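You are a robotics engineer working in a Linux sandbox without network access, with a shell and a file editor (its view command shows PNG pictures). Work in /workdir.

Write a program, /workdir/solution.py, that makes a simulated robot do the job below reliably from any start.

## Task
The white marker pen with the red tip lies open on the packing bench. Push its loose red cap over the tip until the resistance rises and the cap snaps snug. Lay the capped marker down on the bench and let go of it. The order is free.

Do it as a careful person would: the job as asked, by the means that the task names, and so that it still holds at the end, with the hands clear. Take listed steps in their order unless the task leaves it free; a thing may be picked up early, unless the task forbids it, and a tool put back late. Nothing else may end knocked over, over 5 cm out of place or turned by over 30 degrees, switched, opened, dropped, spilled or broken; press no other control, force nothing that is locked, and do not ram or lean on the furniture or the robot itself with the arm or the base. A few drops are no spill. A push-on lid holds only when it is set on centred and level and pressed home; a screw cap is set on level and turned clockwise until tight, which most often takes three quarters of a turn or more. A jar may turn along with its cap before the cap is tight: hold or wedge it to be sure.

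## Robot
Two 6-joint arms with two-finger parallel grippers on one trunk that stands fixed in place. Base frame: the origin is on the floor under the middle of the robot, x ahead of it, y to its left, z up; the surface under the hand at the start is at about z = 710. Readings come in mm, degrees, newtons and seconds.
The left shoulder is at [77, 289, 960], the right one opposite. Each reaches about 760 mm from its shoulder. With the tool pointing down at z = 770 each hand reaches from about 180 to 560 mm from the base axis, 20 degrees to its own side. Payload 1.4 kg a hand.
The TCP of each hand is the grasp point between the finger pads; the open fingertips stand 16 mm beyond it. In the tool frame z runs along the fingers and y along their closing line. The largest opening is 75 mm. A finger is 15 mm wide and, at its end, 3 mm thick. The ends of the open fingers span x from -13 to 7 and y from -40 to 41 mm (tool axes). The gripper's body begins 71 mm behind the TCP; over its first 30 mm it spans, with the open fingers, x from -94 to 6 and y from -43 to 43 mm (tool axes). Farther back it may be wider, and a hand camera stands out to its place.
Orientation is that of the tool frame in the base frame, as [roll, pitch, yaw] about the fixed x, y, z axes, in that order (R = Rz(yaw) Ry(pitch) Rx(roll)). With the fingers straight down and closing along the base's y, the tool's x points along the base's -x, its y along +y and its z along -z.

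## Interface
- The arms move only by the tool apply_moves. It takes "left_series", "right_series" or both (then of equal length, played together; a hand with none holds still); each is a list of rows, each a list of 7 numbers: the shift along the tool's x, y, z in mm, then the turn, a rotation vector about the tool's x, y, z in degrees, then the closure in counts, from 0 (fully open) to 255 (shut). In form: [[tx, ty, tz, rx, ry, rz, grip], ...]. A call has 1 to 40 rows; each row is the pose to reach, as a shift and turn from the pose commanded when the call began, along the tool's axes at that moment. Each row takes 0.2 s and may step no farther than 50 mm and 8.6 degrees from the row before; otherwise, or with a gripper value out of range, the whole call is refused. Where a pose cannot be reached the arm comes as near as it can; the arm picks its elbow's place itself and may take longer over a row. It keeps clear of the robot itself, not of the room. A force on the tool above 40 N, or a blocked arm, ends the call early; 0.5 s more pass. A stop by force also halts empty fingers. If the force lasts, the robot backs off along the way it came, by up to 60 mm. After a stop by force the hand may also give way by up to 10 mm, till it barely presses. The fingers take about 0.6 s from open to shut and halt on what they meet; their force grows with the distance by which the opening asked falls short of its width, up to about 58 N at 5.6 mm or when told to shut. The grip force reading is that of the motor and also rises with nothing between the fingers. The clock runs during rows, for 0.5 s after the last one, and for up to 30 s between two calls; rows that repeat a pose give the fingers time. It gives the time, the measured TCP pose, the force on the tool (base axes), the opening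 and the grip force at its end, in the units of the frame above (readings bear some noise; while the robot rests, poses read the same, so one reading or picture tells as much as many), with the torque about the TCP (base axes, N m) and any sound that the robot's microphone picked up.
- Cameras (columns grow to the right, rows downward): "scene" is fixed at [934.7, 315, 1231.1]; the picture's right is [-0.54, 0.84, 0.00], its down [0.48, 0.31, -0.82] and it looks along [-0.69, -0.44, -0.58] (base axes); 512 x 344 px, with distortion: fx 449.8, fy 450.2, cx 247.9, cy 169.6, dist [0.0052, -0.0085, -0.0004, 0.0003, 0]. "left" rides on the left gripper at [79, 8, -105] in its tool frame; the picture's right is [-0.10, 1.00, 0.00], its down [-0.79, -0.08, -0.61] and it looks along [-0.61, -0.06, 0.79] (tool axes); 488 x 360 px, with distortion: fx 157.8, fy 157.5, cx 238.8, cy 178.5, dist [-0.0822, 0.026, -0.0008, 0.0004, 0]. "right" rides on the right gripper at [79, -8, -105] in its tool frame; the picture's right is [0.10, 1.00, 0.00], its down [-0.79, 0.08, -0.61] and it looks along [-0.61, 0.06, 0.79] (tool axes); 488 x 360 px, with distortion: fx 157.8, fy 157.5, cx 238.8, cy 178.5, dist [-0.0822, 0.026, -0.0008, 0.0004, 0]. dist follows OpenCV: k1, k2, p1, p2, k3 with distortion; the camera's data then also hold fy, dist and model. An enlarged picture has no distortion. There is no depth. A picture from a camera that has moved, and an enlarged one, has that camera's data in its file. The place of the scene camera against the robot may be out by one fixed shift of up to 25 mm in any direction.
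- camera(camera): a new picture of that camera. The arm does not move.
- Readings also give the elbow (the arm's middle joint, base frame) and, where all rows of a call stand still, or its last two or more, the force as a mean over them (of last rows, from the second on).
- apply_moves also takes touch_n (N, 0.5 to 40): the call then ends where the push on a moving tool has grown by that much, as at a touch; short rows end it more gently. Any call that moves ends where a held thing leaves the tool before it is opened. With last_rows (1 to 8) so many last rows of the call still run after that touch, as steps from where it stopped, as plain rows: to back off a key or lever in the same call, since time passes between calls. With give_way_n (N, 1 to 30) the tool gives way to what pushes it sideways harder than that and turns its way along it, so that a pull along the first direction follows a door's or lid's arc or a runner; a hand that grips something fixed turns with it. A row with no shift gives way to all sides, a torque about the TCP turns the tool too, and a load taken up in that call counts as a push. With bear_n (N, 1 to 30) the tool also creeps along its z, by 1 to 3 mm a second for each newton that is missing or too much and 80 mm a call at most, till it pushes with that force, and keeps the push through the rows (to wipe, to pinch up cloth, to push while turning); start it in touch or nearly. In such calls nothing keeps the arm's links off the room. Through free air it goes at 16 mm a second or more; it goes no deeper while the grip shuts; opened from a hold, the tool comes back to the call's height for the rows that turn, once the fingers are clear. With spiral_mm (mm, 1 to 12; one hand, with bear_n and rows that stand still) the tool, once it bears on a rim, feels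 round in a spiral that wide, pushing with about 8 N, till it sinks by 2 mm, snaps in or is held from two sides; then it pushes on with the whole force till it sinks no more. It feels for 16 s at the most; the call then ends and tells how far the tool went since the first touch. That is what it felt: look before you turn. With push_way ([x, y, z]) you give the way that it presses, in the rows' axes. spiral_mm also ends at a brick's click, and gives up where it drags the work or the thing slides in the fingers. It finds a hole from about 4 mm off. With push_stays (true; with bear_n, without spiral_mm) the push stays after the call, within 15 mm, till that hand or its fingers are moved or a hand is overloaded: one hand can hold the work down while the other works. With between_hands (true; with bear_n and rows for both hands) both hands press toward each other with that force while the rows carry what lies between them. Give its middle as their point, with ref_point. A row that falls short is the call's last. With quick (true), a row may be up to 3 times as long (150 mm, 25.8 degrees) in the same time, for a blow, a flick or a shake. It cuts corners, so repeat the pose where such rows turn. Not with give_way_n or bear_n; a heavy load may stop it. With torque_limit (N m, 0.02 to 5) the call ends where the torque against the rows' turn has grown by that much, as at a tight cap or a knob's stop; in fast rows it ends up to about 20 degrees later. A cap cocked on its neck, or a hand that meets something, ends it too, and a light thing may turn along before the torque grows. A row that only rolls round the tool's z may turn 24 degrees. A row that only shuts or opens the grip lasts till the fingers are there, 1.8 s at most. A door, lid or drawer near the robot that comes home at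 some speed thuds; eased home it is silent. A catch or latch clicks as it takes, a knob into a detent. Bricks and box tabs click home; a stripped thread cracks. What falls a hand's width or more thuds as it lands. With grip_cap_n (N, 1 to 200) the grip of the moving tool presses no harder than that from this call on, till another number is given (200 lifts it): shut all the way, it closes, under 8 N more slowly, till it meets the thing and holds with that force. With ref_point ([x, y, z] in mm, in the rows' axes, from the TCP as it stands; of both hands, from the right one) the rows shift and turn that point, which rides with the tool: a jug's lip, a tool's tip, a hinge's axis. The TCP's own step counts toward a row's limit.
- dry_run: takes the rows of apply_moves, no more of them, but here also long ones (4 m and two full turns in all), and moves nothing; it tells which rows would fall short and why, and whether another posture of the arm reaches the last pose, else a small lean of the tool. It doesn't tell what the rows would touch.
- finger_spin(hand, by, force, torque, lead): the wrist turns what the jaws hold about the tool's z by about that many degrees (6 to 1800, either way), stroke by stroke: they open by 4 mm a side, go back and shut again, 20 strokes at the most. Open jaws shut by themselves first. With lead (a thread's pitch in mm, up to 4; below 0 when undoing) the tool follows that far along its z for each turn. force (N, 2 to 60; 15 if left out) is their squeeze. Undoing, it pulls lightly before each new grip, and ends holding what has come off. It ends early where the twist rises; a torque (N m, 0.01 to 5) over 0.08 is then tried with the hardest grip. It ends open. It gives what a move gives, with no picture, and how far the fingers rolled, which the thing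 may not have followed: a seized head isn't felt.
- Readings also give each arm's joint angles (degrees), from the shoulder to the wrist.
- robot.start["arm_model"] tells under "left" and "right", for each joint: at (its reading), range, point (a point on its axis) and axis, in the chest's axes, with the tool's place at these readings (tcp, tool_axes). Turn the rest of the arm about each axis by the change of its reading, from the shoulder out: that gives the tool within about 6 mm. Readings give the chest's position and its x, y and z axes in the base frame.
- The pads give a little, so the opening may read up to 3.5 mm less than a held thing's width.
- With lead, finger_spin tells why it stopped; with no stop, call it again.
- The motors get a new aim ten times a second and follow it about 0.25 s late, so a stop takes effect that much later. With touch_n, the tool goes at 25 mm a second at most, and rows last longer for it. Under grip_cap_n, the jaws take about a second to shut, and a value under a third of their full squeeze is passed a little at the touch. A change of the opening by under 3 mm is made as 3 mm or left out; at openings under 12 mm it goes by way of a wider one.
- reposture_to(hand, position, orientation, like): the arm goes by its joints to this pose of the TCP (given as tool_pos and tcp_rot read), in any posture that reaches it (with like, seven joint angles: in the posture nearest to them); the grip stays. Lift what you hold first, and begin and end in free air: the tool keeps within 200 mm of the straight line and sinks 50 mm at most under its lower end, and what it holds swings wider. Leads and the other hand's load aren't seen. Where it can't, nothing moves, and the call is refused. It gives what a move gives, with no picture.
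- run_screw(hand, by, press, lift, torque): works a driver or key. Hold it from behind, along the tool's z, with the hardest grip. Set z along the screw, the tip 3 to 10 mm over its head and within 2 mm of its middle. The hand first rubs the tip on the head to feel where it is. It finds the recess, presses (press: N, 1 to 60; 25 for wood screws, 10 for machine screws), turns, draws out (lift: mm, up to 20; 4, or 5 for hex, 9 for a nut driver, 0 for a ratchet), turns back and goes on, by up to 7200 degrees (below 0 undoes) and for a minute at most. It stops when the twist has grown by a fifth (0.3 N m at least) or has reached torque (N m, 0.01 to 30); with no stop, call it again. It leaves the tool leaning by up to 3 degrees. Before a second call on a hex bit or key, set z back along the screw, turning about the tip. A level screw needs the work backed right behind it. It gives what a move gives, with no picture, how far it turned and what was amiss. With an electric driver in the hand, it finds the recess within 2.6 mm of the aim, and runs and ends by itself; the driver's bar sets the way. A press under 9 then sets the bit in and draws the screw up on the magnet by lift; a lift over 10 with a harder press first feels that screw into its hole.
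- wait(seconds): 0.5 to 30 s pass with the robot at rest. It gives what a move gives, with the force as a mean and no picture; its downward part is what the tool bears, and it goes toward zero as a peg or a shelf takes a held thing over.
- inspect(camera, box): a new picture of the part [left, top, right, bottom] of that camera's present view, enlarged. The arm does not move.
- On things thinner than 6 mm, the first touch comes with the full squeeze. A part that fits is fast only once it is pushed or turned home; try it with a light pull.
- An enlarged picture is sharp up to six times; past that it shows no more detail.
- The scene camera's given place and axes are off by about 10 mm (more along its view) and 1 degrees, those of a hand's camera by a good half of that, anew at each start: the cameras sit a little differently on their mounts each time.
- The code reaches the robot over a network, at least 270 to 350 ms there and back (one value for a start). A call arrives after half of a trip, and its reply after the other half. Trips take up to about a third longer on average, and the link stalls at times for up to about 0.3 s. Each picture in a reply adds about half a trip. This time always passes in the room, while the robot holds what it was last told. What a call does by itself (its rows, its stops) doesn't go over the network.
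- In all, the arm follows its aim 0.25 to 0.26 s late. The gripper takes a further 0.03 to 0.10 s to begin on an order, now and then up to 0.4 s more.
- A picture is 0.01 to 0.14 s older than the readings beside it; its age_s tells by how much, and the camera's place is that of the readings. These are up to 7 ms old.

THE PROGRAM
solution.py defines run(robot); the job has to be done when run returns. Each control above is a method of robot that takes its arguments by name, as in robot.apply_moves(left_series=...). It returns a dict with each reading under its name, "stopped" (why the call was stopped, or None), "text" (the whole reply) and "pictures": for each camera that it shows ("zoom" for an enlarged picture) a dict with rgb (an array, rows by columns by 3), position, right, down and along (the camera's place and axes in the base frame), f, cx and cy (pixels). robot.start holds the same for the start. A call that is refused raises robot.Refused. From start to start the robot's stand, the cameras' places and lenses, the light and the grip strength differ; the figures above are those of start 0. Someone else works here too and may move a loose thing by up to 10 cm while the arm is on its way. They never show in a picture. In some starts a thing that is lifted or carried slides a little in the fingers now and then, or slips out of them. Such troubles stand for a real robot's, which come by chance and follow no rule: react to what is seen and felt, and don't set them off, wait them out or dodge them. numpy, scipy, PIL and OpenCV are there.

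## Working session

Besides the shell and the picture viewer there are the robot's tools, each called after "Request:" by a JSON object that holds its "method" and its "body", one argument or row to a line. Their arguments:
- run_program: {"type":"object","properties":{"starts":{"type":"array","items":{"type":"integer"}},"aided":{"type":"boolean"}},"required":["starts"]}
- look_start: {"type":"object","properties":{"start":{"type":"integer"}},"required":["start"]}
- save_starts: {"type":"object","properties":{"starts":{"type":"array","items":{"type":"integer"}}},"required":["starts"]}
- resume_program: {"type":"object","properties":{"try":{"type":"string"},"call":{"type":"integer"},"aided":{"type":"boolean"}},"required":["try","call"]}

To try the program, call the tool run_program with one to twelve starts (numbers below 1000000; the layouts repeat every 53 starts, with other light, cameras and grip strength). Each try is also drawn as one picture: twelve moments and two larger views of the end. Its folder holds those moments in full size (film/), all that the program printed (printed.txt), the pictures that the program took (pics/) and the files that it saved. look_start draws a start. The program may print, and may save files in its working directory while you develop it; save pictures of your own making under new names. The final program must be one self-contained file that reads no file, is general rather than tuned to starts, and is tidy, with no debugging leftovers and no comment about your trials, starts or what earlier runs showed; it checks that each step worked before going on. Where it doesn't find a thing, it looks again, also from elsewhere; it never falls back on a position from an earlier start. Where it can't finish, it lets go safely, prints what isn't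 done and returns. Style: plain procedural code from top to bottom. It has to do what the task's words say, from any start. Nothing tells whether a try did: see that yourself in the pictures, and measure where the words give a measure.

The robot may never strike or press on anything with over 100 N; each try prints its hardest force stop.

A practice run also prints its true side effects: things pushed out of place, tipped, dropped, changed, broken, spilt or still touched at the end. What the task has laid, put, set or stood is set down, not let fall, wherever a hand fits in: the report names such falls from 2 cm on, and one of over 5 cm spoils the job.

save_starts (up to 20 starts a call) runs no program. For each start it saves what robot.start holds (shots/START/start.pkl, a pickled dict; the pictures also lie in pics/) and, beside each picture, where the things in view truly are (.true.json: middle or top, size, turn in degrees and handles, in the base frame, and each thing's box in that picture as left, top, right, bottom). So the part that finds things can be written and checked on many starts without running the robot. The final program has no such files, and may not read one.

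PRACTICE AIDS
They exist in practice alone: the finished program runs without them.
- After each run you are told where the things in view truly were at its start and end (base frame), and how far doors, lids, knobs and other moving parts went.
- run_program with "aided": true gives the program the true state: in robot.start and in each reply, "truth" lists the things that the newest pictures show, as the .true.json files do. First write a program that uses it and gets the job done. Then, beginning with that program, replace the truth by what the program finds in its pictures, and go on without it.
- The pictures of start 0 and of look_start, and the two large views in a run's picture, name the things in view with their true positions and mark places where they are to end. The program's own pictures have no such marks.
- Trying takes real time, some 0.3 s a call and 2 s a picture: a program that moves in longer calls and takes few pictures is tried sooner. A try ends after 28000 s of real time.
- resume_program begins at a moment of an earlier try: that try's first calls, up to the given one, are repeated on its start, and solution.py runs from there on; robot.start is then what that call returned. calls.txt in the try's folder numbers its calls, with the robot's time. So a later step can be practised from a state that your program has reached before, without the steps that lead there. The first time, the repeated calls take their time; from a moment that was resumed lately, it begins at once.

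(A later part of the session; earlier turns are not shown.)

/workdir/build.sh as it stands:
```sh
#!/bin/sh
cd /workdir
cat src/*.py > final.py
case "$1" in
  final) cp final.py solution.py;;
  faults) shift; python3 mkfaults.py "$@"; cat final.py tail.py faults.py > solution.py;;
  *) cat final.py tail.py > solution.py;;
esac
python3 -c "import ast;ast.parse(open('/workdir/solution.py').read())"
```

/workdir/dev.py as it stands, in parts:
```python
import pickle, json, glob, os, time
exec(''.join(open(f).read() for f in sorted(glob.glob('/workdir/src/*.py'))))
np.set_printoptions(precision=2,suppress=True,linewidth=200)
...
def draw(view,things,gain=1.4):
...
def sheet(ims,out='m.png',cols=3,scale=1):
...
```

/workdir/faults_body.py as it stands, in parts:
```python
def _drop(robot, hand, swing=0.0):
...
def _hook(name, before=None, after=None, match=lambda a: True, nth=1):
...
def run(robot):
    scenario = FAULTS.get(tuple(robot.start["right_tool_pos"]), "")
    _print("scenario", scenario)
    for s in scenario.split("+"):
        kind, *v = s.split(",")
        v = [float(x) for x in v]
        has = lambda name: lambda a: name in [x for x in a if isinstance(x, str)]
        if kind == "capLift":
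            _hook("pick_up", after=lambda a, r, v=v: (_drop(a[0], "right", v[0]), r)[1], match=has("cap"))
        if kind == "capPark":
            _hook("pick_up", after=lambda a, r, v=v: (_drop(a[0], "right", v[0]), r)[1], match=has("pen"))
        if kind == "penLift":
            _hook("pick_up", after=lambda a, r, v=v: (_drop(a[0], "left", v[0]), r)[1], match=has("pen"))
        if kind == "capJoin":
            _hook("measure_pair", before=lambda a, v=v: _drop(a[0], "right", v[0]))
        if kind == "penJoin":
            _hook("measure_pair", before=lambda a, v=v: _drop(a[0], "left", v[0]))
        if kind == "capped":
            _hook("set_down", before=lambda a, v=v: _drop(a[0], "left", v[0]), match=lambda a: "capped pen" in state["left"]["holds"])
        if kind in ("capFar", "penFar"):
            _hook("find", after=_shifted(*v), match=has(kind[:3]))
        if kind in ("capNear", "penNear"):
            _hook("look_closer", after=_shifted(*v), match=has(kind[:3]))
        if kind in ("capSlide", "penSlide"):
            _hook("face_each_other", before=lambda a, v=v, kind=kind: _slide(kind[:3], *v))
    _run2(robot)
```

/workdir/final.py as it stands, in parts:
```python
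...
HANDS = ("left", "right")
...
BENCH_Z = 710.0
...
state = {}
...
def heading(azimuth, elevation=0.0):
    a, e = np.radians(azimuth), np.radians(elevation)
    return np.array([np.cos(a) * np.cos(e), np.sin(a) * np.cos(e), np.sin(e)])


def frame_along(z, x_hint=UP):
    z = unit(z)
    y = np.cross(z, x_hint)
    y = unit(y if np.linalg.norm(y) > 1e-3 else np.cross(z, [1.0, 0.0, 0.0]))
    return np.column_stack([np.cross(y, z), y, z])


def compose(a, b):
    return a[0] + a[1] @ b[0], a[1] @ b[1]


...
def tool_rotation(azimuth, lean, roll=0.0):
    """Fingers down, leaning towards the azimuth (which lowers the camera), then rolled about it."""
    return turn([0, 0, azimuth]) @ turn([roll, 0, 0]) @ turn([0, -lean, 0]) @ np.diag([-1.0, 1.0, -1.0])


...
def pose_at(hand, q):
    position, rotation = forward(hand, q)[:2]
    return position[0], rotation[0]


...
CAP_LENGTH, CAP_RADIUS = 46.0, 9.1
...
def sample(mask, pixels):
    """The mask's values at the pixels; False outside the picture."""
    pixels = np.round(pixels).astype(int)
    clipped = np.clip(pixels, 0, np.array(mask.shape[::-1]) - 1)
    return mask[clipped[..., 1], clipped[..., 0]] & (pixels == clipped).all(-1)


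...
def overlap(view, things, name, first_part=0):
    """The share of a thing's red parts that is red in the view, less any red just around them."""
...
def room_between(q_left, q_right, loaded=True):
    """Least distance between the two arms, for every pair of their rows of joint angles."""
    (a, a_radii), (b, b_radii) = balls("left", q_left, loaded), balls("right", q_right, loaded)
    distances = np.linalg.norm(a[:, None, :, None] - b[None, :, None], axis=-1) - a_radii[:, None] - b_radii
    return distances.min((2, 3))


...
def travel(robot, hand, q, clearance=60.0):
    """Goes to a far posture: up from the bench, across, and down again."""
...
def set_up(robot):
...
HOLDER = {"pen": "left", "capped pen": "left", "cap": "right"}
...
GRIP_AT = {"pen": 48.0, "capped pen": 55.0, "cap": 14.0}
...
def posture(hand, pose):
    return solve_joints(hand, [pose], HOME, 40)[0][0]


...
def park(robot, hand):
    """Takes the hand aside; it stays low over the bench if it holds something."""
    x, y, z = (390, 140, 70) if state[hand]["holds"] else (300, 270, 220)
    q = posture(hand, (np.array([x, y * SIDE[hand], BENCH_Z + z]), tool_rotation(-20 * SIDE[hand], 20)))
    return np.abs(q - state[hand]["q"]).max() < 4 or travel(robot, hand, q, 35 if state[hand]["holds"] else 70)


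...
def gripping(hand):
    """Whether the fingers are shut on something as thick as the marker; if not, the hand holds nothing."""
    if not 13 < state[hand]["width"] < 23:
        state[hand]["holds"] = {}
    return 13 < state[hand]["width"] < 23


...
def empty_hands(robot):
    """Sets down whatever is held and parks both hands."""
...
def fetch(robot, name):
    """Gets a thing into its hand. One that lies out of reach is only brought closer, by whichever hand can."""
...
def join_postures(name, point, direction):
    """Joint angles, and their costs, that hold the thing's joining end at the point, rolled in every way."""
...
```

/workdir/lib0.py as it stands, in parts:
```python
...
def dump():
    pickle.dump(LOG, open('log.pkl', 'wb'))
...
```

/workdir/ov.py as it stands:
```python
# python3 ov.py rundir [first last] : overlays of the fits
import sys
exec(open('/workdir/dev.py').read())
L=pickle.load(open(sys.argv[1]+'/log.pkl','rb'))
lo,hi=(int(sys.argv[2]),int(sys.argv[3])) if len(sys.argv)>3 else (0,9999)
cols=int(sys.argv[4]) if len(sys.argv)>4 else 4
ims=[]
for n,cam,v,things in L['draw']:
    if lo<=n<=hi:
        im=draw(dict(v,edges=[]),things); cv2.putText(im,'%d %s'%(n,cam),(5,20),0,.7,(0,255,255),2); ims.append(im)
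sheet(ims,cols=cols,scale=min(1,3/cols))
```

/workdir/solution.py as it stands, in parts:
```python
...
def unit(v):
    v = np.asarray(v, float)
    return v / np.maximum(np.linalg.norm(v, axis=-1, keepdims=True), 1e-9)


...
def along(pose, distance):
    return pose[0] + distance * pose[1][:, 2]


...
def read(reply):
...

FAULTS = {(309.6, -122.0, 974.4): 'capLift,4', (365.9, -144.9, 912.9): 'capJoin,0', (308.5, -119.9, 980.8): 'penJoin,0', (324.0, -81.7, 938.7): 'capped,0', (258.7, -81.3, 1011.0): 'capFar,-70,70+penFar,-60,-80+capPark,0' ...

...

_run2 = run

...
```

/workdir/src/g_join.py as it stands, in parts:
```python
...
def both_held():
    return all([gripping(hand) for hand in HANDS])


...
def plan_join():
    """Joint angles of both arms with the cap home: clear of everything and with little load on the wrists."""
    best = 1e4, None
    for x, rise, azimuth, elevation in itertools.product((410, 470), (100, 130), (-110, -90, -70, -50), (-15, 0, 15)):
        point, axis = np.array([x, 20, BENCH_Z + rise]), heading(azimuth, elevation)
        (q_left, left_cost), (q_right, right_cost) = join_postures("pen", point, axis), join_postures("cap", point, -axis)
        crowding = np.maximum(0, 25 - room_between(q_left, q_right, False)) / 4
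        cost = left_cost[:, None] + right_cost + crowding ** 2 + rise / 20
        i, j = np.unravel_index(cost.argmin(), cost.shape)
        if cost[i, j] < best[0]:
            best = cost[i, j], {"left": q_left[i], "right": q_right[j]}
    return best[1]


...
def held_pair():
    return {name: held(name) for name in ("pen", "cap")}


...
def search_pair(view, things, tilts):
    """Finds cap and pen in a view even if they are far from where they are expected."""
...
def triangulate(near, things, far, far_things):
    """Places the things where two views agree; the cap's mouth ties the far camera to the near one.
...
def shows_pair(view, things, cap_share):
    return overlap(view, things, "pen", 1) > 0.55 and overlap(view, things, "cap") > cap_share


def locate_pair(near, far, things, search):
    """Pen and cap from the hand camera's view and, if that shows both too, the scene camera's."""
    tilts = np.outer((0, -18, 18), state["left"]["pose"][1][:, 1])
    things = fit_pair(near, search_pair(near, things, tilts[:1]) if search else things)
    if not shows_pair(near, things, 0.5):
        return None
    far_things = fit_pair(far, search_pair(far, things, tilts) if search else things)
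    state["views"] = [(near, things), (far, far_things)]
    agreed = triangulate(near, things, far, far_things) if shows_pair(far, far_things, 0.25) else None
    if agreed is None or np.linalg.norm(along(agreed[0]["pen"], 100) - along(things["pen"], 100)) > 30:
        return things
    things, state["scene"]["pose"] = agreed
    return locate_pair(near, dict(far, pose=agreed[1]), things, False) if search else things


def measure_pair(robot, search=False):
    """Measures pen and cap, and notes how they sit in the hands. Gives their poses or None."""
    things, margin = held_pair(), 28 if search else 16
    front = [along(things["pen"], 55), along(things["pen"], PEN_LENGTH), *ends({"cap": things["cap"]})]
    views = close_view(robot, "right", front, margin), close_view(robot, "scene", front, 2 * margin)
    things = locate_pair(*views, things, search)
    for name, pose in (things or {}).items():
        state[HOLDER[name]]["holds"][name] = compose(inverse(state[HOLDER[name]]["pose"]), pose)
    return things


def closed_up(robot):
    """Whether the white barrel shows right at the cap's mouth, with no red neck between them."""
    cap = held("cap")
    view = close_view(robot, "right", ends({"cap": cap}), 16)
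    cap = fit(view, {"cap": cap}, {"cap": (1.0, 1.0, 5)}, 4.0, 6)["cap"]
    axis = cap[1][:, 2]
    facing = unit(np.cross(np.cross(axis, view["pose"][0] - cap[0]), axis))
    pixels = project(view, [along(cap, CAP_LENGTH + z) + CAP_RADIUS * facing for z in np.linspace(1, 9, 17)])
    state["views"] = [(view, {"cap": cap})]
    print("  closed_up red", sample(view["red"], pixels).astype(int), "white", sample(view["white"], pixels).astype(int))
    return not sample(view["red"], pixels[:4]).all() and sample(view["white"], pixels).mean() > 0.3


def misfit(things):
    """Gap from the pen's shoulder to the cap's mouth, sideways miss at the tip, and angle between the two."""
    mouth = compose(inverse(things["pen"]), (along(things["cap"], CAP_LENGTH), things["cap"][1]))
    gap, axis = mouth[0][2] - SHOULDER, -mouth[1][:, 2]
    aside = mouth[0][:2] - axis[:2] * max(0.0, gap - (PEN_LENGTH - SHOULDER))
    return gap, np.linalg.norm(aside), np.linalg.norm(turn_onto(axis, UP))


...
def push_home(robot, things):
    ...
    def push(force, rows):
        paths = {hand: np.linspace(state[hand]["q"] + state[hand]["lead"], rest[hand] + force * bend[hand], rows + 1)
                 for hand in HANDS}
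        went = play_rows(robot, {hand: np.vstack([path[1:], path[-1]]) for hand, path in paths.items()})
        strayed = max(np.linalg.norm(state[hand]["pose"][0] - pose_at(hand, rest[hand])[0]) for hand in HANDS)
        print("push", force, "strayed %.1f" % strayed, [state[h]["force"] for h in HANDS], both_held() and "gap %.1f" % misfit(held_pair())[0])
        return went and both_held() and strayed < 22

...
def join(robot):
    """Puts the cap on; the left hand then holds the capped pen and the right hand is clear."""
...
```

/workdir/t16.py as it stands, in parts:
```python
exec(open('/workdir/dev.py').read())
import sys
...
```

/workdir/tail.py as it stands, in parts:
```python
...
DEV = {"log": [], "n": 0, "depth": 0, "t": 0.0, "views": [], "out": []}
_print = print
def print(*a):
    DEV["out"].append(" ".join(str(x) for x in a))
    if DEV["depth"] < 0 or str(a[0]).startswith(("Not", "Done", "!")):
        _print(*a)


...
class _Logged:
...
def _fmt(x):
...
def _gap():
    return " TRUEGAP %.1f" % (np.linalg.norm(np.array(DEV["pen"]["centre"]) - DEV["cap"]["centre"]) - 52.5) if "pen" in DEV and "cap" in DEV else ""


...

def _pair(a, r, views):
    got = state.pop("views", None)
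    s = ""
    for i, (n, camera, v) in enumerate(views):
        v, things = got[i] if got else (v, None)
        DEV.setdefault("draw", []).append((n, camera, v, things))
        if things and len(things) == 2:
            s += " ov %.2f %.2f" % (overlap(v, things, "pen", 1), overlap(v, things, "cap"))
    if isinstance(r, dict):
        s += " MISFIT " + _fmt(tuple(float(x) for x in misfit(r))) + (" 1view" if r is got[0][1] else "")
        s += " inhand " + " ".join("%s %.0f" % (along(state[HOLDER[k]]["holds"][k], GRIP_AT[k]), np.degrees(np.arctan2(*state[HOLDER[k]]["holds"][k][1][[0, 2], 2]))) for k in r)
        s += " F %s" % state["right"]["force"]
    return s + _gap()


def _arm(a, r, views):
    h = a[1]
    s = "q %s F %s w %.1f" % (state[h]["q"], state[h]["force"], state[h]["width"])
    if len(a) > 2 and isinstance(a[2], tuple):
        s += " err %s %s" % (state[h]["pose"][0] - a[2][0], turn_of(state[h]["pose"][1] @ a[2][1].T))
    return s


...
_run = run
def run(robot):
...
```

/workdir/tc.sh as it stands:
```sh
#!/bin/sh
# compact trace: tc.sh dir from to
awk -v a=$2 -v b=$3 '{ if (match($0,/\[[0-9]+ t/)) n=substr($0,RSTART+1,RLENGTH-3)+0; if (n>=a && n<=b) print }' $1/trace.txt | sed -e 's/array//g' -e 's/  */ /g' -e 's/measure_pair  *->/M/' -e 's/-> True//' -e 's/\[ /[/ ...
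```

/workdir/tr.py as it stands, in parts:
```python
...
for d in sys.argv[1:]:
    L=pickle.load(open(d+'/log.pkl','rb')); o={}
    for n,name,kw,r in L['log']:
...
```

View /workdir/runs/014_start26/film.png

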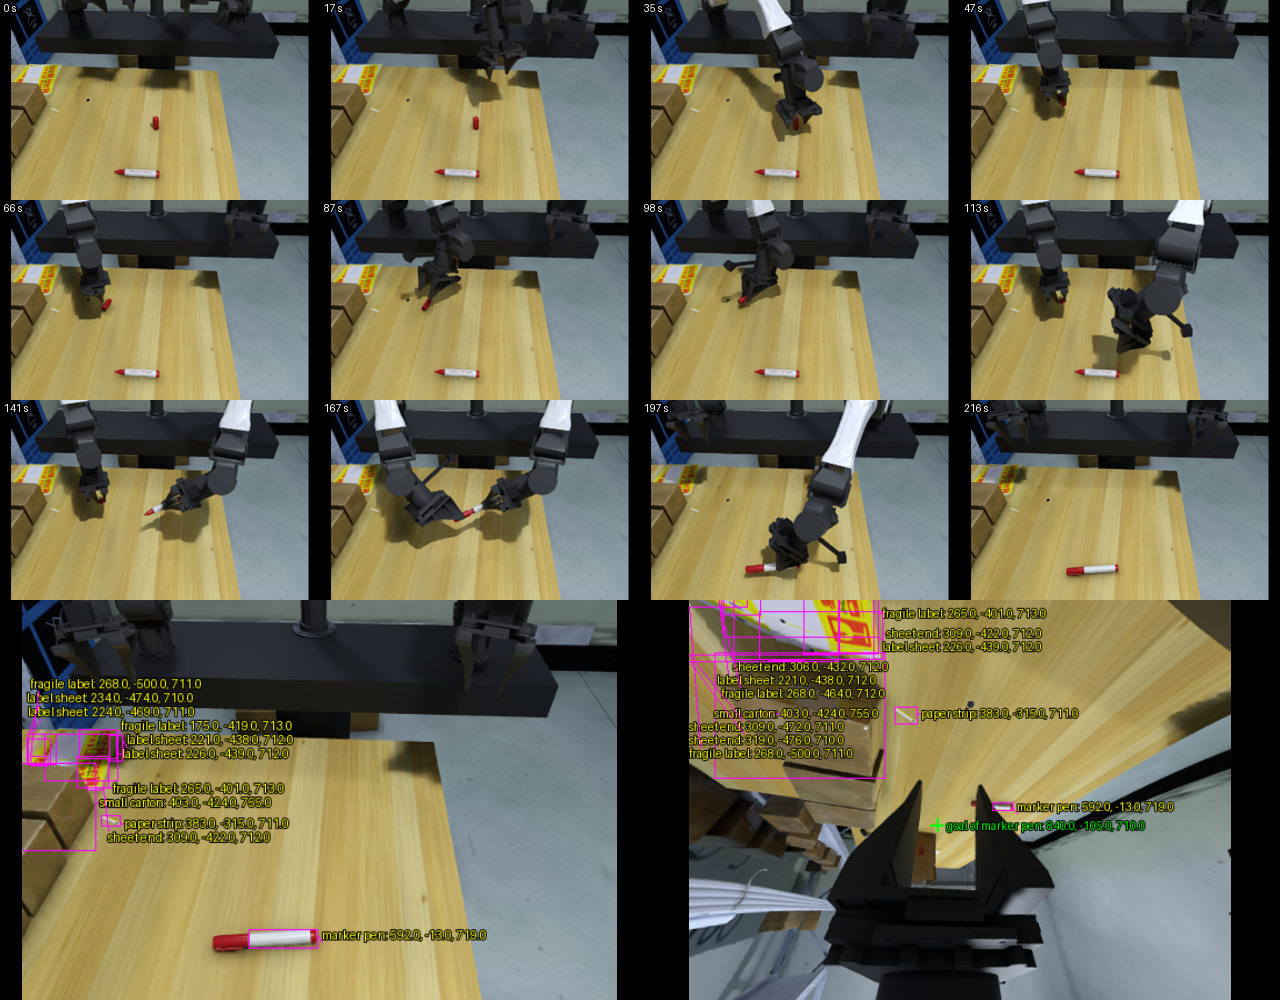

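```bash
cd /workdir && ./tc.sh runs/014_start26 6 31 200; echo == 24;  ./tc.sh runs/014_start24 40 58 220; python3 ov.py runs/014_start24 46 70 4
```

```text
 [6 t8] sight scene cap -> <[421.7 37.6 776.1] az54.0 el-88.9> ov 0.98 sup 153/176 | pen [601.0, -10.0, 719.0] y180.0 t90 | cap [440.0, 29.0, 733.0] y180.0 t0
 [7 t17] travel right 60  q [56.4 41. 76.9 41.3 99.9 24.5] F [-2.2 -4.8 -0.5] w 54.1
 [9 t17] sight right cap -> <[455.1 48.2 767.5] az-15.1 el-88.2> ov 0.98 sup 189/204 | pen [601.0, -10.0, 719.0] y180.0 t90 | cap [440.0, 29.0, 733.0] y180.0 t0
 [10 t23] travel right 60  q [42.8 46. 69.3 42.5 95.8 11.4] F [-4.9 -3.6 -0.6] w 54.1
 [12 t23] sight right cap -> <[452.2 37.8 759.1] az-35.5 el-86.9> ov 0.93 sup 168/203 | pen [601.0, -10.0, 719.0] y180.0 t90 | cap [440.0, 29.0, 733.0] y180.0 t0
 [13 t29] reach right 4.0 2  q [42.2 51. 73.1 33.1 97.2 10.3] F [-0.5 0.8 1.7] w 54.1 err [-0.5 -0. 1.6] [0.4 -0.3 -0.1]
 [14 t29] track right cap -> <[448.2 37.8 760.2] az-36.0 el-86.8> ov 0.96 sup 220/253 | pen [601.0, -10.0, 719.0] y180.0 t90 | cap [440.0, 29.0, 733.0] y180.0 t0
 [15 t32] reach right 4.0 2  q [42.8 53.6 75.4 28.7 98.1 10.8] F [0.2 -0.4 1.3] w 54.1 err [-0.6 -0. 0.8] [-0.3 -0.3 -0.3]
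 [16 t32] track right cap -> <[444.1 40.8 761. ] az-36.4 el-86.9> ov 0.95 sup 202/262 | pen [601.0, -10.0, 719.0] y180.0 t90 | cap [440.0, 29.0, 733.0] y180.0 t0
 [17 t35] reach right 4.0 2  q [43.1 56.6 75.6 25.9 97.4 11. ] F [0.4 -0.3 1.7] w 54.1 err [0.3 0.4 0.9] [0. 0.4 0.1]
 [18 t35] track right cap -> <[443.2 42.8 761.1] az-42.3 el-87.2> ov 0.88 sup 134/280 | pen [601.0, -10.0, 719.0] y180.0 t90 | cap [440.0, 29.0, 733.0] y180.0 t0
 [19 t37] reach right 2.5 2 8  q [43.4 56.9 75.4 26.1 97.9 11.3] F [-3.5 -4. 1.5] w 54.1 err [-0.3 -0.7 -1.3] [-0.4 -0.1 -0.1]
 [20 t41] set_grip right 0 40 8 -> None q [43.4 57.1 75. 26.5 97.7 11.3] F [-0.4 -2. 1.3] w 17.0
 [21 t43] reach right 10  q [43.3 54.2 73.8 30.7 97.8 11.3] F [-0.3 0.3 -2. ] w 17.0 err [0.4 -1.2 -3.2] [-0.2 0.1 -0.1]
[21 t43] pick_up right cap -> held 
[22 t46] travel right 35  q [26.2 27.5 119.3 12.9 91.8 5.6] F [3.2 1.7 -1.4] w 17.0
 [24 t46] sight scene pen -> <[588.5 59.5 740.4] az-88.6 el0.8> ov 0.97 sup 149/190 | pen [601.0, -10.0, 719.0] y180.0 t90 | cap [388.0, -143.0, 774.0] y171.0 t3
 [25 t54] travel left 60  q [27.2 58.6 56.4 37.9 50.4 -51. ] F [-6.7 3.2 0.2] w 54.1
 [27 t54] sight left pen -> None | pen [601.0, -10.0, 719.0] y180.0 t90 | cap [388.0, -143.0, 774.0] y171.0 t3
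[27 t54] pick_up left pen -> missed 
! FAULT drop right from [390.1 -138.3 781.3] call 29
[30 t66] travel left 70  q [6.1 -14.7 128.6 46.4 84.9 -13.3] F [2. -0.8 0.9] w 54.1
[31 t69] travel right 70  q [6. -14.6 128.5 46.4 85.1 -13.2] F [2.8 1.2 -0.1] w 0.0
== 24
 [42 t89] M None TRUEGAP 170.5
[42 t89] join -> False 
[43 t98] travel right 35  q [25.8 29. 119.2 13.2 91.1 5.8] F [2.7 1.6 -1.6] w 17.1
 [45 t98] sight scene pen -> <[350.5 187.2 725.1] az-70.9 el-1.6> ov 0.91 sup 90/129 | pen [380.0, 107.0, 719.0] y-161.0 t90 | cap [382.0, -138.0, 765.0] y157.0 t5
 [46 t103] travel left 60  q [8.6 11.7 136.7 10.7 49.5 -59.8] F [2.6 -0.5 -1.8] w 53.9
 [48 t103] sight left pen -> <[367.8 153.4 717.8] az-72.0 el2.4> ov 0.93 sup 89/129 | pen [380.0, 107.0, 719.0] y-161.0 t90 | cap [382.0, -138.0, 765.0] y157.0 t5
 [49 t107] reach left 4.0 2  q [17.1 25.9 134. -9.1 50. -49.3] F [-1.9 0.8 2.3] w 53.9 err [-1. 1.3 -1.1] [0.4 0.1 -0.1]
 [50 t107] track left pen -> <[365. 153.8 718.4] az-72.4 el2.3> ov 0.96 sup 120/154 | pen [380.0, 107.0, 719.0] y-161.0 t90 | cap [382.0, -138.0, 765.0] y157.0 t5
 [51 t110] reach left 4.0 2  q [17.1 32.1 134.7 -16.2 49.4 -48.7] F [0.3 0.7 2.8] w 53.9 err [0.1 -0.7 0.3] [-0.5 0.4 0.3]
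 [52 t110] track left pen -> <[363.9 153.8 718.4] az-72.2 el2.4> ov 0.96 sup 126/171 | pen [380.0, 107.0, 719.0] y-161.0 t90 | cap [382.0, -138.0, 765.0] y157.0 t5
 [54 t115] reach left 2.5 2 8  q [16.8 37.2 135. -21.7 49. -48.8] F [-4.5 1.8 9.9] w 53.5 err [0.1 0.3 3.2] [-0.7 0.3 0.1]
 [55 t118] set_grip left 0 200 8 -> None q [16.8 38. 134.6 -23.2 48.6 -48.8] F [-0.5 1.5 5.7] w 16.8
 [56 t120] reach left 10  q [16.9 32.2 134.8 -16.7 48.8 -48.9] F [4. -0.7 -4.8] w 16.4 err [-2.5 0.7 -6.2] [0.4 0.8 -0.1]
[56 t120] pick_up left pen -> held 
 [56 t120] plan_join -> {left: [18.7 30.4 132.4 -27.9 39.7 -25.7], right: [18.2 52. 92.2 27.1 36.8 79.6]} 
 [57 t126] travel left 30  q [19. 30.7 131.9 -27.1 40.1 -26.2] F [0.6 0.2 -2.2] w 16.4
 [58 t132] travel right 30  q [5.8 55.4 77.8 55.3 37.2 58.2] F [-4.6 0.5 1.3] w 17.1
```

View /workdir/m.png

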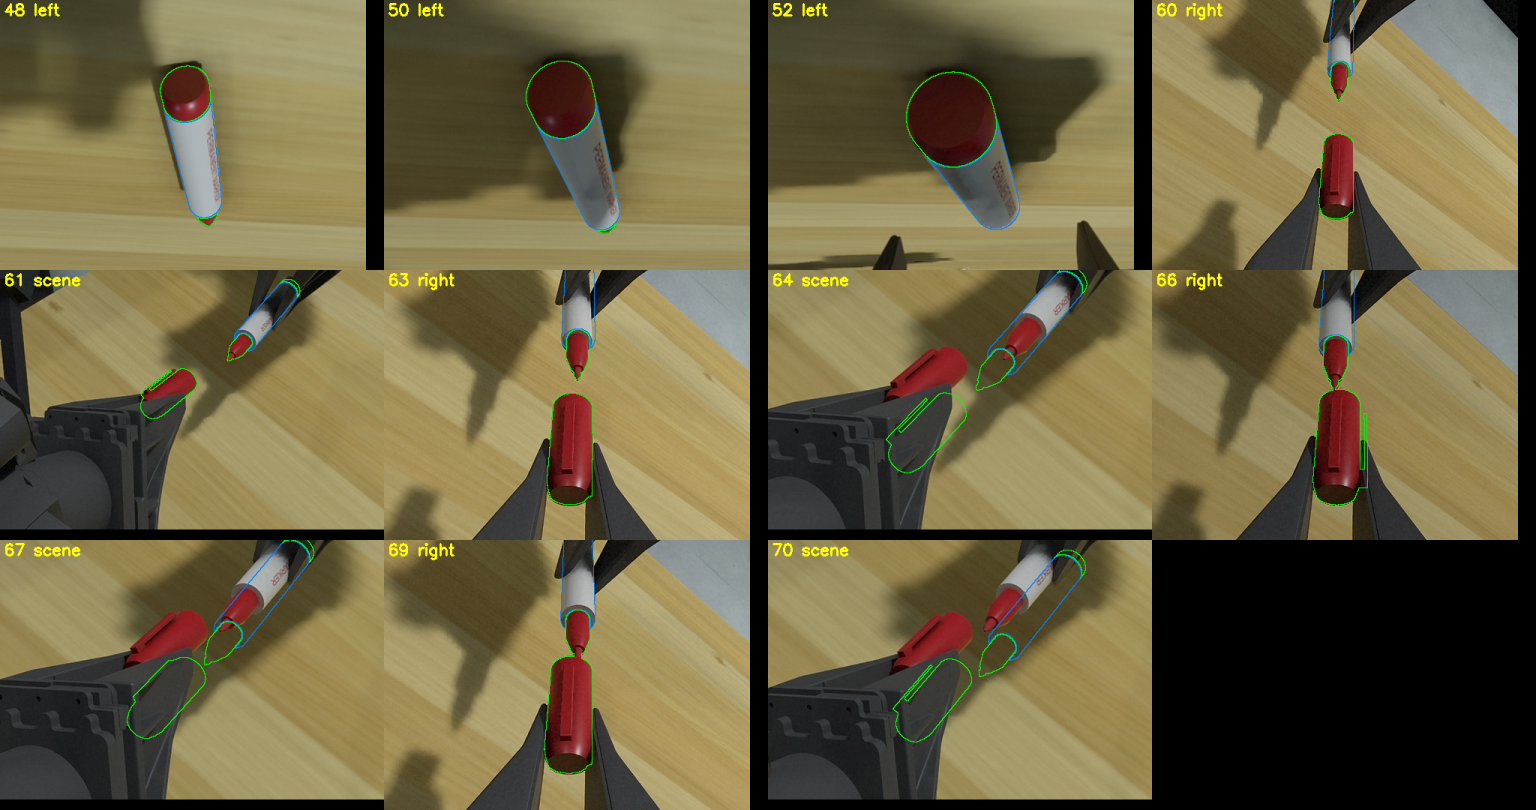

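```bash
cd /workdir && cat > replay.py <<'E'
# python3 replay.py rundir : replays logged replies through the present src + tail (open loop); prints the pair measurements
import sys,pickle,glob,os
src=''.join(open(f).read() for f in sorted(glob.glob('/workdir/src/*.py')))+open('/workdir/tail.py').read()
exec(src)
class Diverged(BaseException): pass
class Fake:
    class Refused(Exception): pass
    def __init__(s,L): s.L=L['log']; s.start=L['start']; s.i=0
    def __getattr__(s,name):
        def call(**kw):
            if s.i>=len(s.L) or s.L[s.i][1]!=name or s.L[s.i][2].get('camera')!=kw.get('camera'): raise Diverged()
            s.i+=1
            return s.L[s.i-1][3]
        return call
def main(d):
    L=pickle.load(open(d+'/log.pkl','rb'))
    sol=open(d+'/solution.py').read()
    if 'FAULTS = ' in sol: exec(sol[sol.index('FAULTS = '):].replace('_run2 = run','_run2 = lambda r: _run(_Logged(r))'),globals())
    else: globals()['run']=lambda r:_run(_Logged(r))
    f=Fake(L)
    try: run(f)
    except Diverged: DEV['out'].append('diverged at %d of %d'%(f.i,len(f.L)))
    pickle.dump({'draw':DEV.get('draw',[])},open('/tmp/replay_%s.pkl'%os.path.basename(d),'wb'))
    import re
    _print('==',d)
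    for l in DEV['out']:
        if any(k in l for k in (sys.argv[2] if len(sys.argv)>2 else 'measure_pair|diverged|TRI').split('|')):
            _print(re.sub(' +',' ',l.replace('measure_pair','M')).split(' F [')[0][:230], l.split('TRUEGAP')[1] if 'TRUEGAP' in l else '')
main(sys.argv[1])
E
python3 - <<'E'
import re
s=open('/workdir/src/g_join.py').read()
s=s.replace('''    if agreed is None or np.linalg.norm(along(agreed[0]["pen"], 100)''','''    if agreed: print("TRI dist %.1f across %.1f" % (np.linalg.norm(along(agreed[0]["pen"], 100) - along(things["pen"], 100)), np.linalg.norm(np.cross(along(agreed[0]["pen"], 110) - along(things["pen"], 110), unit(along(things["pen"], 110) - near["pose"][0])))))
    if agreed is None or np.linalg.norm(along(agreed[0]["pen"], 100)''')
open('/workdir/src/g_join.py','w').write(s)
E
nproc; time (ls -d runs/013_* runs/014_* | OMP_NUM_THREADS=1 OPENBLAS_NUM_THREADS=1 xargs -P 4 -I{} sh -c 'python3 replay.py {} "TRI|diverged" > /tmp/rp_$(basename {}).txt 2>&1'); for f in /tmp/rp_*.txt; do cat $f | sed -e 's/TRI dist//' -e 's/across/\//' | tr '\n' ';' | cut -c1-400; echo; done
```

```text
2
Done: the marker is capped and lies on the bench.;== runs/013_start17; 3.4 / 2.1 ; 3.3 / 2.1 ; 2.0 / 1.2 ; 1.0 / 0.6 ; 0.6 / 0.3 ;

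Done: the marker is capped and lies on the bench.;== runs/013_start18; 8.6 / 2.1 ; 0.3 / 0.1 ; 1.1 / 0.2 ; 0.5 / 0.2 ; 2.3 / 1.9 ; 2.9 / 2.7 ;

Done: the marker is capped and lies on the bench.;== runs/013_start19; 0.9 / 0.4 ; 3.7 / 1.2 ; 4.5 / 0.4 ; 5.0 / 1.2 ; 5.2 / 1.1 ;

Done: the marker is capped and lies on the bench.;== runs/013_start22; 1.9 / 1.3 ; 2.9 / 0.9 ; 3.2 / 0.7 ; 1.5 / 0.4 ; 2.1 / 1.9 ; 1.5 / 0.0 ;

Done: the marker is capped and lies on the bench.;== runs/013_start23; 15.8 / 6.2 ; 6.0 / 4.8 ; 8.0 / 4.8 ; 8.1 / 5.4 ; 4.2 / 2.0 ; 0.7 / 0.2 ;

Done: the marker is capped and lies on the bench.;== runs/013_start38; 14.6 / 3.1 ; 3.1 / 3.1 ; 3.9 / 1.2 ; 2.4 / 0.9 ; 1.8 / 1.3 ;

scenario capLift,4;! FAULT drop right from [415.4  55.4 772.4] call 20;! call 67 STOPPED stopped in row 6 (right hand): the arm was blocked; the commanded pose is now the measured one;Done: the marker is capped and lies on the bench.;== runs/014_start20; 16.8 / 4.1 ; 3.0 / 3.1 ; 1.7 / 1.5 ; 1.8 / 1.6 ; 3.6 / 3.3 ;

scenario capJoin,0;! FAULT drop right from [441.  -63.4 835.8] call 40;Done: the marker is capped and lies on the bench.;== runs/014_start21; 1.9 / 0.6 ; 1.0 / 0.6 ; 2.0 / 1.5 ; 1.3 / 1.3 ; 2.7 / 0.3 ;

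scenario penJoin,0;! FAULT drop left from [398.1  63.1 814.8] call 40;Done: the marker is capped and lies on the bench.;== runs/014_start24; 32.5 / 2.2 ;

scenario capped,0;! FAULT drop left from [392.3  67.7 806.4] call 60;Done: the marker is capped and lies on the bench.;== runs/014_start25; 13.8 / 1.0 ; 0.9 / 0.2 ; 0.9 / 0.1 ; 0.9 / 0.2 ; 0.9 / 0.3 ;

scenario capFar,-70,70+penFar,-60,-80+capPark,0;! FAULT drop right from [ 390.1 -138.3  781.3] call 29;Done: the marker is capped and lies on the bench.;== runs/014_start26; 7.5 / 3.6 ; 6.2 / 3.9 ; 0.6 / 0.7 ; 0.8 / 0.4 ; 4.3 / 1.8 ;

scenario capNear,40,-40+penNear,-50,30+penLift,4;! FAULT drop left from [531.7  48.4 773.9] call 37;Done: the marker is capped and lies on the bench.;== runs/014_start27; 10.8 / 0.2 ; 0.6 / 0.6 ; 1.6 / 0.3 ; 3.4 / 0.0 ; 1.3 / 1.2 ;

real	2m40.988s
user	5m15.797s
sys	0m2.399s
```

```bash
cd /workdir && python3 - <<'E'
s=open('/workdir/src/g_join.py').read()
a=s.index('def locate_pair'); b=s.index('def measure_pair')
s=s[:a]+'''def locate_pair(near, far, things, search):
    """Pen and cap from the hand camera's view and, if that shows both too, the scene camera's."""
    tilts = np.outer((0, -18, 18), state["left"]["pose"][1][:, 1])
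    things = fit_pair(near, search_pair(near, things, tilts[:1]) if search else things)
    if not shows_pair(near, things, 0.5):
        return None
    far_things = None if search else fit_pair(far, things)
    if search or not shows_pair(far, far_things, 0.25):
        far_things = fit_pair(far, search_pair(far, things, tilts))
    agreed = triangulate(near, things, far, far_things) if shows_pair(far, far_things, 0.25) else None
    if agreed is None:
        return things
    tip = along(things["pen"], 110)
    change = along(agreed[0]["pen"], 110) - tip
    if np.linalg.norm(change) > 55 or np.linalg.norm(np.cross(change, unit(tip - near["pose"][0]))) > 12:
        return things
    things, state["scene"]["pose"] = agreed
    return locate_pair(near, dict(far, pose=agreed[1]), things, False) if search else things


'''+s[b:]
s=s.replace('''    state["views"] = [(view, {"cap": cap})]
    print("  closed_up red", sample(view["red"], pixels).astype(int), "white", sample(view["white"], pixels).astype(int))
''','')
s=s.replace('''        print("push", force, "strayed %.1f" % strayed, [state[h]["force"] for h in HANDS], both_held() and "gap %.1f" % misfit(held_pair())[0])
''','')
open('/workdir/src/g_join.py','w').write(s)
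t=open('/workdir/tail.py').read()
a=t.index('def _pair'); b=t.index('def _arm')
t=t[:a]+'''_fit_pair, _play_rows = fit_pair, play_rows


def fit_pair(view, things):
    r = _fit_pair(view, things)
    DEV.setdefault("fits", {})[id(view["rgb"])] = (view, r)
    return r


def play_rows(robot, paths, **k):
    r = _play_rows(robot, paths, **k)
    if len(paths) == 2:
        print("push", [state[h]["force"] for h in HANDS], all(state[h]["holds"] for h in HANDS) and "gap %.1f" % misfit(held_pair())[0])
    return r


def _pair(a, r, views):
    fits = DEV.pop("fits", {})
    s = ""
    for n, camera, v in views:
        v, things = fits.get(id(v["rgb"]), (v, None))
        DEV.setdefault("draw", []).append((n, camera, v, things))
        if things and len(things) == 2:
            s += " ov %.2f %.2f" % (overlap(v, things, "pen", 1), overlap(v, things, "cap"))
    if isinstance(r, dict):
        s += " MISFIT " + _fmt(tuple(float(x) for x in misfit(r))) + (" 1view" if r is fits[id(views[0][2]["rgb"])][1] else "")
        s += " inhand " + " ".join("%s %.0f" % (along(state[HOLDER[k]]["holds"][k], GRIP_AT[k]), np.degrees(np.arctan2(*state[HOLDER[k]]["holds"][k][1][[0, 2], 2]))) for k in r)
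        s += " F %s" % state["right"]["force"]
    return s + _gap()


'''+t[b:]
open('/workdir/tail.py','w').write(t)
E
grep -n "print\|views" src/*.py; python3 replay.py runs/014_start24
```

```text
src/g_join.py:85:    """Places the things where two views agree; the cap's mouth ties the far camera to the near one.
src/g_join.py:129:    views = close_view(robot, "right", front, margin), close_view(robot, "scene", front, 2 * margin)
src/g_join.py:130:    things = locate_pair(*views, things, search)
src/h_run.py:38:                print("Done: the marker is capped and lies on the bench.")
src/h_run.py:43:            print("A move was refused:", refusal)
src/h_run.py:45:    print("Not done:", "the capped marker isn't seen lying on the bench." if capped else "the cap isn't on the marker.")
scenario penJoin,0
! FAULT drop left from [398.1  63.1 814.8] call 40
== runs/014_start24
 [42 t89] M -> None ov 0.47 0.93 TRUEGAP 170.5  170.5
 [61 t134] M -> az-67.2 el13.7 az109.0 el-19.3 ov 0.96 0.94 ov 0.93 0.61 MISFIT (90.2 11.3 6.7) inhand [31.5 4.2 1.9] -42 [1.7 0. 4.6] 18  82.4
 [64 t141] M -> az-67.2 el14.0 az109.6 el-16.8 ov 0.96 0.92 ov 0.96 0.65 MISFIT (73.7 18.3 4.2) inhand [30.6 5.1 2.1] -43 [2. 0.1 5.1] 18  67.4
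 [67 t146] M -> az-67.2 el14.1 az109.9 el-17.1 ov 0.98 0.87 ov 0.95 0.66 MISFIT (58.7 15.4 4.1) inhand [27.5 5.3 2.9] -43 [2.8 0.1 3.8] 17  53.8
 [70 t151] M -> az-67.2 el13.9 az111.0 el-15.6 ov 0.98 0.91 ov 0.97 0.67 MISFIT (50.2 11.3 2.5) inhand [26.4 5.8 2.9] -43 [2.5 0. 4.5] 17  46.2
 [73 t156] M -> az-67.1 el14.0 az111.9 el-16.0 ov 0.99 0.91 ov 0.95 0.68 MISFIT (49.1 2.4 2.2) inhand [23.4 6.3 5. ] -42 [2.6 0. 4.2] 17  46.9
 [76 t160] M -> az-67.1 el14.3 az112.4 el-16.0 ov 0.96 0.90 ov 0.97 0.69 MISFIT (38.3 7.0 1.8) inhand [22.2 6. 3.1] -43 [2.9 0. 4.2] 16  37.9
 [79 t166] M -> az-66.2 el13.4 az112.2 el-14.1 ov 0.98 0.90 ov 0.96 0.69 MISFIT (33.9 4.9 1.7) inhand [27.1 8.8 1.7] -43 [2.3 0.1 4. ] 18  30.0
 [82 t171] M -> az-66.4 el13.5 az116.1 el-10.8 ov 0.99 0.86 ov 0.97 0.73 MISFIT (35.3 6.3 3.7) inhand [27. 8.2 1.3] -43 [2.3 0.1 4.3] 17  28.1
 [85 t176] M -> az-66.6 el13.6 az114.1 el-13.8 ov 0.96 0.87 ov 0.96 0.73 MISFIT (47.7 5.4 0.7) inhand [21.1 6.6 3.6] -43 [3.4 0.2 3.9] 16  46.9
 [88 t180] M -> az-66.6 el14.2 az111.7 el-18.9 ov 0.96 0.92 ov 0.96 0.77 MISFIT (38.6 3.7 5.0) inhand [24.4 6.6 3. ] -43 [4.3 0.2 4.7] 12  37.5
 [91 t185] M -> az-66.7 el13.9 az113.8 el-12.7 ov 0.99 0.94 ov 0.91 0.70 MISFIT (22.8 3.3 1.3) inhand [33.3 9.4 -3.3] -43 [1.4 0.3 5.9] 17  11.8
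diverged at 92 of 108 
```

```bash
cd /workdir && cat > cond.py <<'E'
import sys
exec(open('/workdir/dev.py').read())
for d in sys.argv[1:]:
    L=pickle.load(open(d+'/log.pkl','rb'))
    D=[x for x in L['draw'] if x[3] and len(x[3])==2]
    if len(D)<2: continue
    (n,_,near,th),(_,_,far,ft)=D[2],D[3]
    mouth=along(th['cap'],CAP_LENGTH); ax=th['pen'][1][:,2]
    normal=unit(np.cross(ax,near['pose'][0]-mouth)); s=unit(mouth-far['pose'][0])
    print(d[5:], 'cam',far['pose'][0].round(), 'n.s %.2f'%(normal@s), 'axis.s %.2f'%(ax@s), 'axis.near %.2f'%(ax@unit(mouth-near['pose'][0])))
E
python3 cond.py runs/013_* runs/014_*; python3 - <<'E'
exec(open('/workdir/dev.py').read())
L=pickle.load(open('/tmp/replay_014_start24.pkl','rb'))
ims=[]
for n,cam,v,things in L['draw']:
    if n in (60,61,72,73,81,82,90,91):
        im=draw(dict(v,edges=[]),things); cv2.putText(im,'%d %s'%(n,cam),(5,20),0,.7,(0,255,255),2); ims.append(im)
sheet(ims,cols=4,scale=0.75)
E
```

```text
013_start17 cam [ 923.  220. 1253.] n.s 0.97 axis.s -0.05 axis.near -0.67
013_start18 cam [1296. -375. 1379.] n.s 0.79 axis.s -0.60 axis.near -0.66
013_start19 cam [ 937.   59. 1302.] n.s 0.90 axis.s -0.30 axis.near -0.67
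013_start22 cam [1002.  -81. 1199.] n.s 0.85 axis.s -0.50 axis.near -0.61
013_start23 cam [ 948.   76. 1281.] n.s 0.93 axis.s -0.23 axis.near -0.67
013_start38 cam [1235.   48. 1481.] n.s 0.85 axis.s -0.38 axis.near -0.64
014_start20 cam [ 912.   84. 1327.] n.s 1.00 axis.s 0.03 axis.near -0.79
014_start21 cam [ 950.  122. 1328.] n.s 0.92 axis.s -0.21 axis.near 0.02
014_start24 cam [ 792. -316. 1358.] n.s 0.52 axis.s -0.72 axis.near -0.66
014_start25 cam [1132.  369. 1536.] n.s 0.92 axis.s -0.02 axis.near -0.64
014_start26 cam [ 944.   82. 1290.] n.s 0.91 axis.s -0.38 axis.near 0.08
014_start27 cam [ 895.   16. 1350.] n.s 0.81 axis.s -0.36 axis.near -0.64
```

View /workdir/m.png

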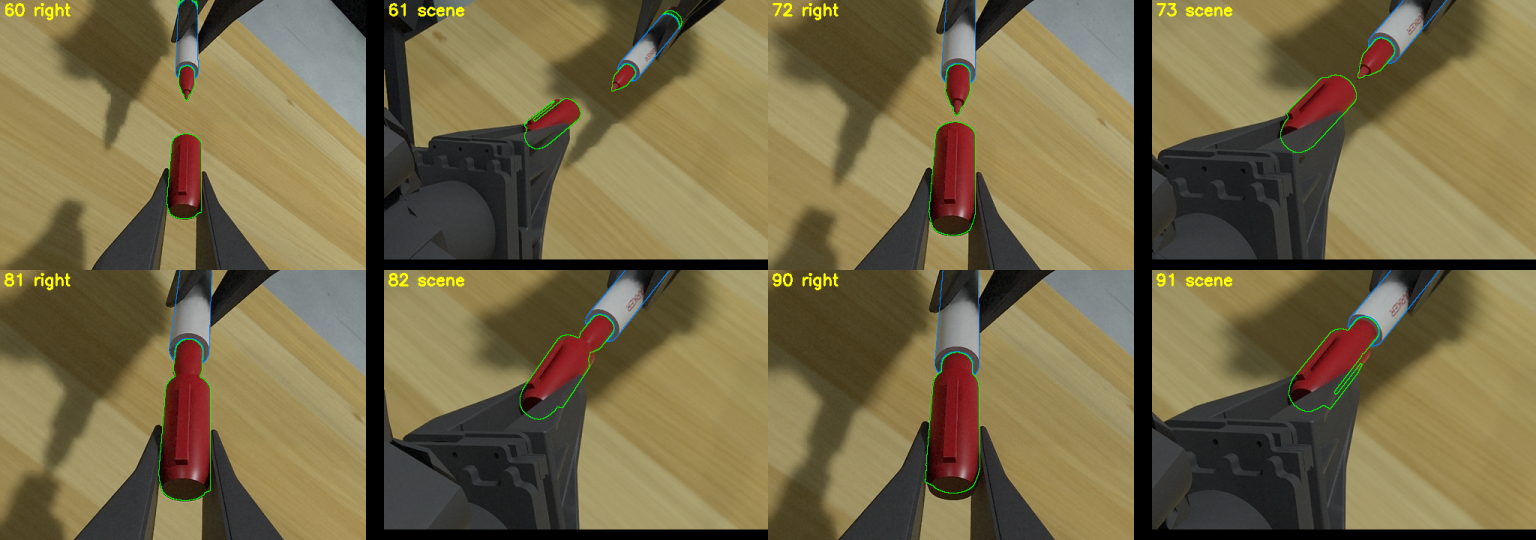

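```bash
cd /workdir && cat t16.py; python3 - <<'E'
import pickle,glob,numpy as np
o=[]
for n in range(40):
    s=pickle.load(open('shots/%d/start.pkl'%n,'rb')); p=np.array(s['pictures']['scene']['position'])-[440,20,820]
    o.append((round(np.degrees(np.arctan2(p[1],p[0]))),round(np.degrees(np.arctan2(p[2],np.hypot(*p[:2])))),n))
print(sorted(o))
E
```

```text
exec(open('/workdir/dev.py').read())
import sys
def hold(name,ang,z):
    ax=np.array([np.sin(np.radians(ang)),0,np.cos(np.radians(ang))]); return {name:(np.array([0,0,z])-(GRIP_AT[name])*ax,frame_along(ax))}
def pk(hand): return posture(hand,(np.array([390,140*SIDE[hand],BENCH_Z+70]),tool_rotation(-20*SIDE[hand],20)))
for s,pa,ca in ((0,-44,22),(1,-44,22),(11,-44,22),(3,-44,22),(0,-60,22),(0,-78,22),(0,65,22),(0,85,22),(0,-44,65),(0,-44,90),(0,-44,102),(0,-44,-82),(0,65,90)):
    D=pickle.load(open(f'shots/{s}/start.pkl','rb'))
    class R: start=D
    set_up(R); state['left']['holds']=hold('pen',pa,8); state['right']['holds']=hold('cap',ca,0 if ca==22 else 8)
    t=time.time(); p=plan_join(); t=time.time()-t
    if p is None: print(s,pa,ca,None); continue
    pen=compose(pose_at('left',p['left']),state['left']['holds']['pen']); a=pen[1][:,2]; pt=along(pen,SHOULDER)
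    b=backed_off(p['right'],100)
    pick=posture('left',(np.array([600,10,750.]),tool_rotation(-80,46)))
    lev=[np.abs(joint_torques(h,p[h],pt,a)[0,3:]).max() for h in HANDS]
    cam=compose(pose_at('right',p['right']),state['right']['mount'])[0]
    print(s,pa,ca,'pt',pt.round(),'az %.0f el %.0f'%(np.degrees(np.arctan2(a[1],a[0])),np.degrees(np.arcsin(a[2]))),'L',p['left'].round(),'R',p['right'].round(),'h %.0f %.0f'%(height('left',p['left'])[0],height('right',np.array([p['right'],b])).min()),'room %.0f'%room_between(p['left'],p['right'],False)[0,0],
      'Lfirst %.0f %.0f'%(room_between(np.linspace(pick,p['left'],20),pk('right')).min(),room_between(p['left'],np.linspace(pk('right'),b,20)).min()),'Rfirst %.0f'%room_between(np.linspace(pick,p['left'],20),b).min(),'lev',np.round(lev,2),'x %.2f'%abs(unit(np.cross(a,cam-pt))@unit(pt-state['scene']['pose'][0])))
[(-51, 54, 1), (-44, 48, 24), (-39, 38, 3), (-31, 41, 6), (-28, 59, 36), (-27, 41, 13), (-25, 31, 18), (-24, 42, 31), (-17, 44, 28), (-14, 40, 11), (-12, 40, 29), (-9, 35, 22), (-6, 45, 12), (-1, 51, 27), (-1, 54, 30), (0, 43, 38), (1, 38, 33), (3, 50, 2), (4, 41, 15), (4, 45, 19), (6, 43, 23), (6, 48, 7), (6, 53, 34), (7, 45, 26), (7, 49, 20), (12, 45, 21), (14, 49, 10), (18, 34, 9), (19, 37, 37), (19, 56, 39), (22, 33, 5), (22, 39, 17), (23, 55, 4), (24, 39, 16), (26, 41, 14), (26, 43, 25), (27, 45, 35), (28, 41, 8), (31, 36, 0), (31, 43, 32)]
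```

```bash
cd /workdir && cat > t17.py <<'E'
exec(open('/workdir/dev.py').read())
import sys
def hold(name,ang,z):
    ax=np.array([np.sin(np.radians(ang)),0,np.cos(np.radians(ang))]); return {name:(np.array([0,0,z])-(GRIP_AT[name])*ax,frame_along(ax))}
for s in (1,24,3,18,11,0):
    D=pickle.load(open(f'shots/{s}/start.pkl','rb'))
    class R: start=D
    set_up(R); state['left']['holds']=hold('pen',-44,8); state['right']['holds']=hold('cap',22,0)
    out=[]
    for az in (-130,-110,-90,-70,-50):
        best=None
        for x,rise,el in itertools.product((410,470),(100,130),(-15,0,15)):
            point,axis=np.array([x,20,BENCH_Z+rise]),heading(az,el)
            (ql,lc),(qr,rc)=join_postures('pen',point,axis),join_postures('cap',point,-axis)
            cost=lc[:,None]+rc+(np.maximum(0,25-room_between(ql,qr,False))/4)**2+rise/20
            i,j=np.unravel_index(cost.argmin(),cost.shape)
            sl=unit(point-state['scene']['pose'][0]); cam=compose(pose_at('right',qr[j]),state['right']['mount'])[0]
            ns=abs(unit(np.cross(axis,cam-point))@sl)
            c=cost[i,j]
            if best is None or c<best[0]: best=(c,el,axis@sl,ns)
        out.append('az%d: %.1f el%d as%.2f ns%.2f'%(az,*best))
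    print(s,' | '.join(out))
E
python3 t17.py
```

```text
1 az-130: 19.7 el15 as-0.35 ns0.86 | az-110: 12.0 el15 as-0.53 ns0.79 | az-90: 9.7 el15 as-0.67 ns0.72 | az-70: 8.1 el15 as-0.75 ns0.49 | az-50: 14.1 el15 as-0.79 ns0.60
24 az-130: 19.6 el15 as-0.27 ns0.85 | az-110: 12.0 el15 as-0.48 ns0.77 | az-90: 9.8 el15 as-0.66 ns0.69 | az-70: 8.0 el15 as-0.77 ns0.55 | az-50: 13.8 el15 as-0.84 ns0.52
3 az-130: 19.7 el15 as-0.17 ns0.77 | az-110: 12.1 el15 as-0.43 ns0.67 | az-90: 9.8 el15 as-0.66 ns0.58 | az-70: 7.8 el15 as-0.80 ns0.53 | az-50: 14.2 el15 as-0.91 ns0.41
18 az-130: 19.7 el15 as0.07 ns0.76 | az-110: 12.2 el15 as-0.21 ns0.67 | az-90: 10.0 el15 as-0.49 ns0.58 | az-70: 7.8 el15 as-0.71 ns0.69 | az-50: 14.2 el15 as-0.88 ns0.38
11 az-130: 19.7 el15 as0.15 ns0.86 | az-110: 12.1 el15 as-0.09 ns0.80 | az-90: 9.8 el15 as-0.35 ns0.73 | az-70: 7.8 el15 as-0.57 ns0.77 | az-50: 13.8 el15 as-0.76 ns0.60
0 az-130: 19.6 el15 as0.57 ns0.82 | az-110: 12.0 el15 as0.47 ns0.82 | az-90: 9.8 el15 as0.27 ns0.82 | az-70: 7.8 el15 as-0.02 ns0.94 | az-50: 13.8 el15 as-0.29 ns0.81
```

```bash
cd /workdir && python3 - <<'E'
s=open('/workdir/src/g_join.py').read()
s=s.replace('''        cost = left_cost[:, None] + right_cost + crowding ** 2 + rise / 20
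''','''        end_on = axis @ unit(point - state["scene"]["pose"][0])
        cost = left_cost[:, None] + right_cost + crowding ** 2 + 20 * end_on ** 4 + rise / 20
''')
s=s.replace('''"""Joint angles of both arms with the cap home: clear of everything and with little load on the wrists."""''','''"""Joint angles of both arms with the cap home: clear of everything, easy on the wrists and well in view."""''')
open('/workdir/src/g_join.py','w').write(s)
f=open('/workdir/faults_body.py').read()
f=f.replace('''        if kind in ("capFar"''','''        if kind in ("capRepeat", "penRepeat"):
            _hook("take_both", before=lambda a, v=v, kind=kind: _repeat(a[0], kind[:3], int(v[0]), int(v[1])))
        if kind in ("capFar"''')
f=f.replace('''_run2 = run
''','''def _repeat(robot, name, times, seed):
    rng = np.random.default_rng(seed)
    hand = HOLDER[name]
    empty_hands(robot)
    for _ in range(times):
        fetch(robot, name)
        if gripping(hand):
            at = np.array([rng.uniform(370, 520), rng.uniform(-100, 60), BENCH_Z + rng.uniform(60, 110)])
            travel(robot, hand, posture(hand, (at, tool_rotation(rng.uniform(-70, 70), rng.uniform(0, 45)))), 30)
            _drop(robot, hand, rng.uniform(-2, 2))
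            gripping(hand)
            park(robot, hand)


_run2 = run
''')
open('/workdir/faults_body.py','w').write(f)
E
./build.sh faults 1=none 3=penSlide,8,10 24=capSlide,5,-12 28=capRepeat,8,1 29=capRepeat,8,2 30=penRepeat,6,3
```

```text
(no output)
```

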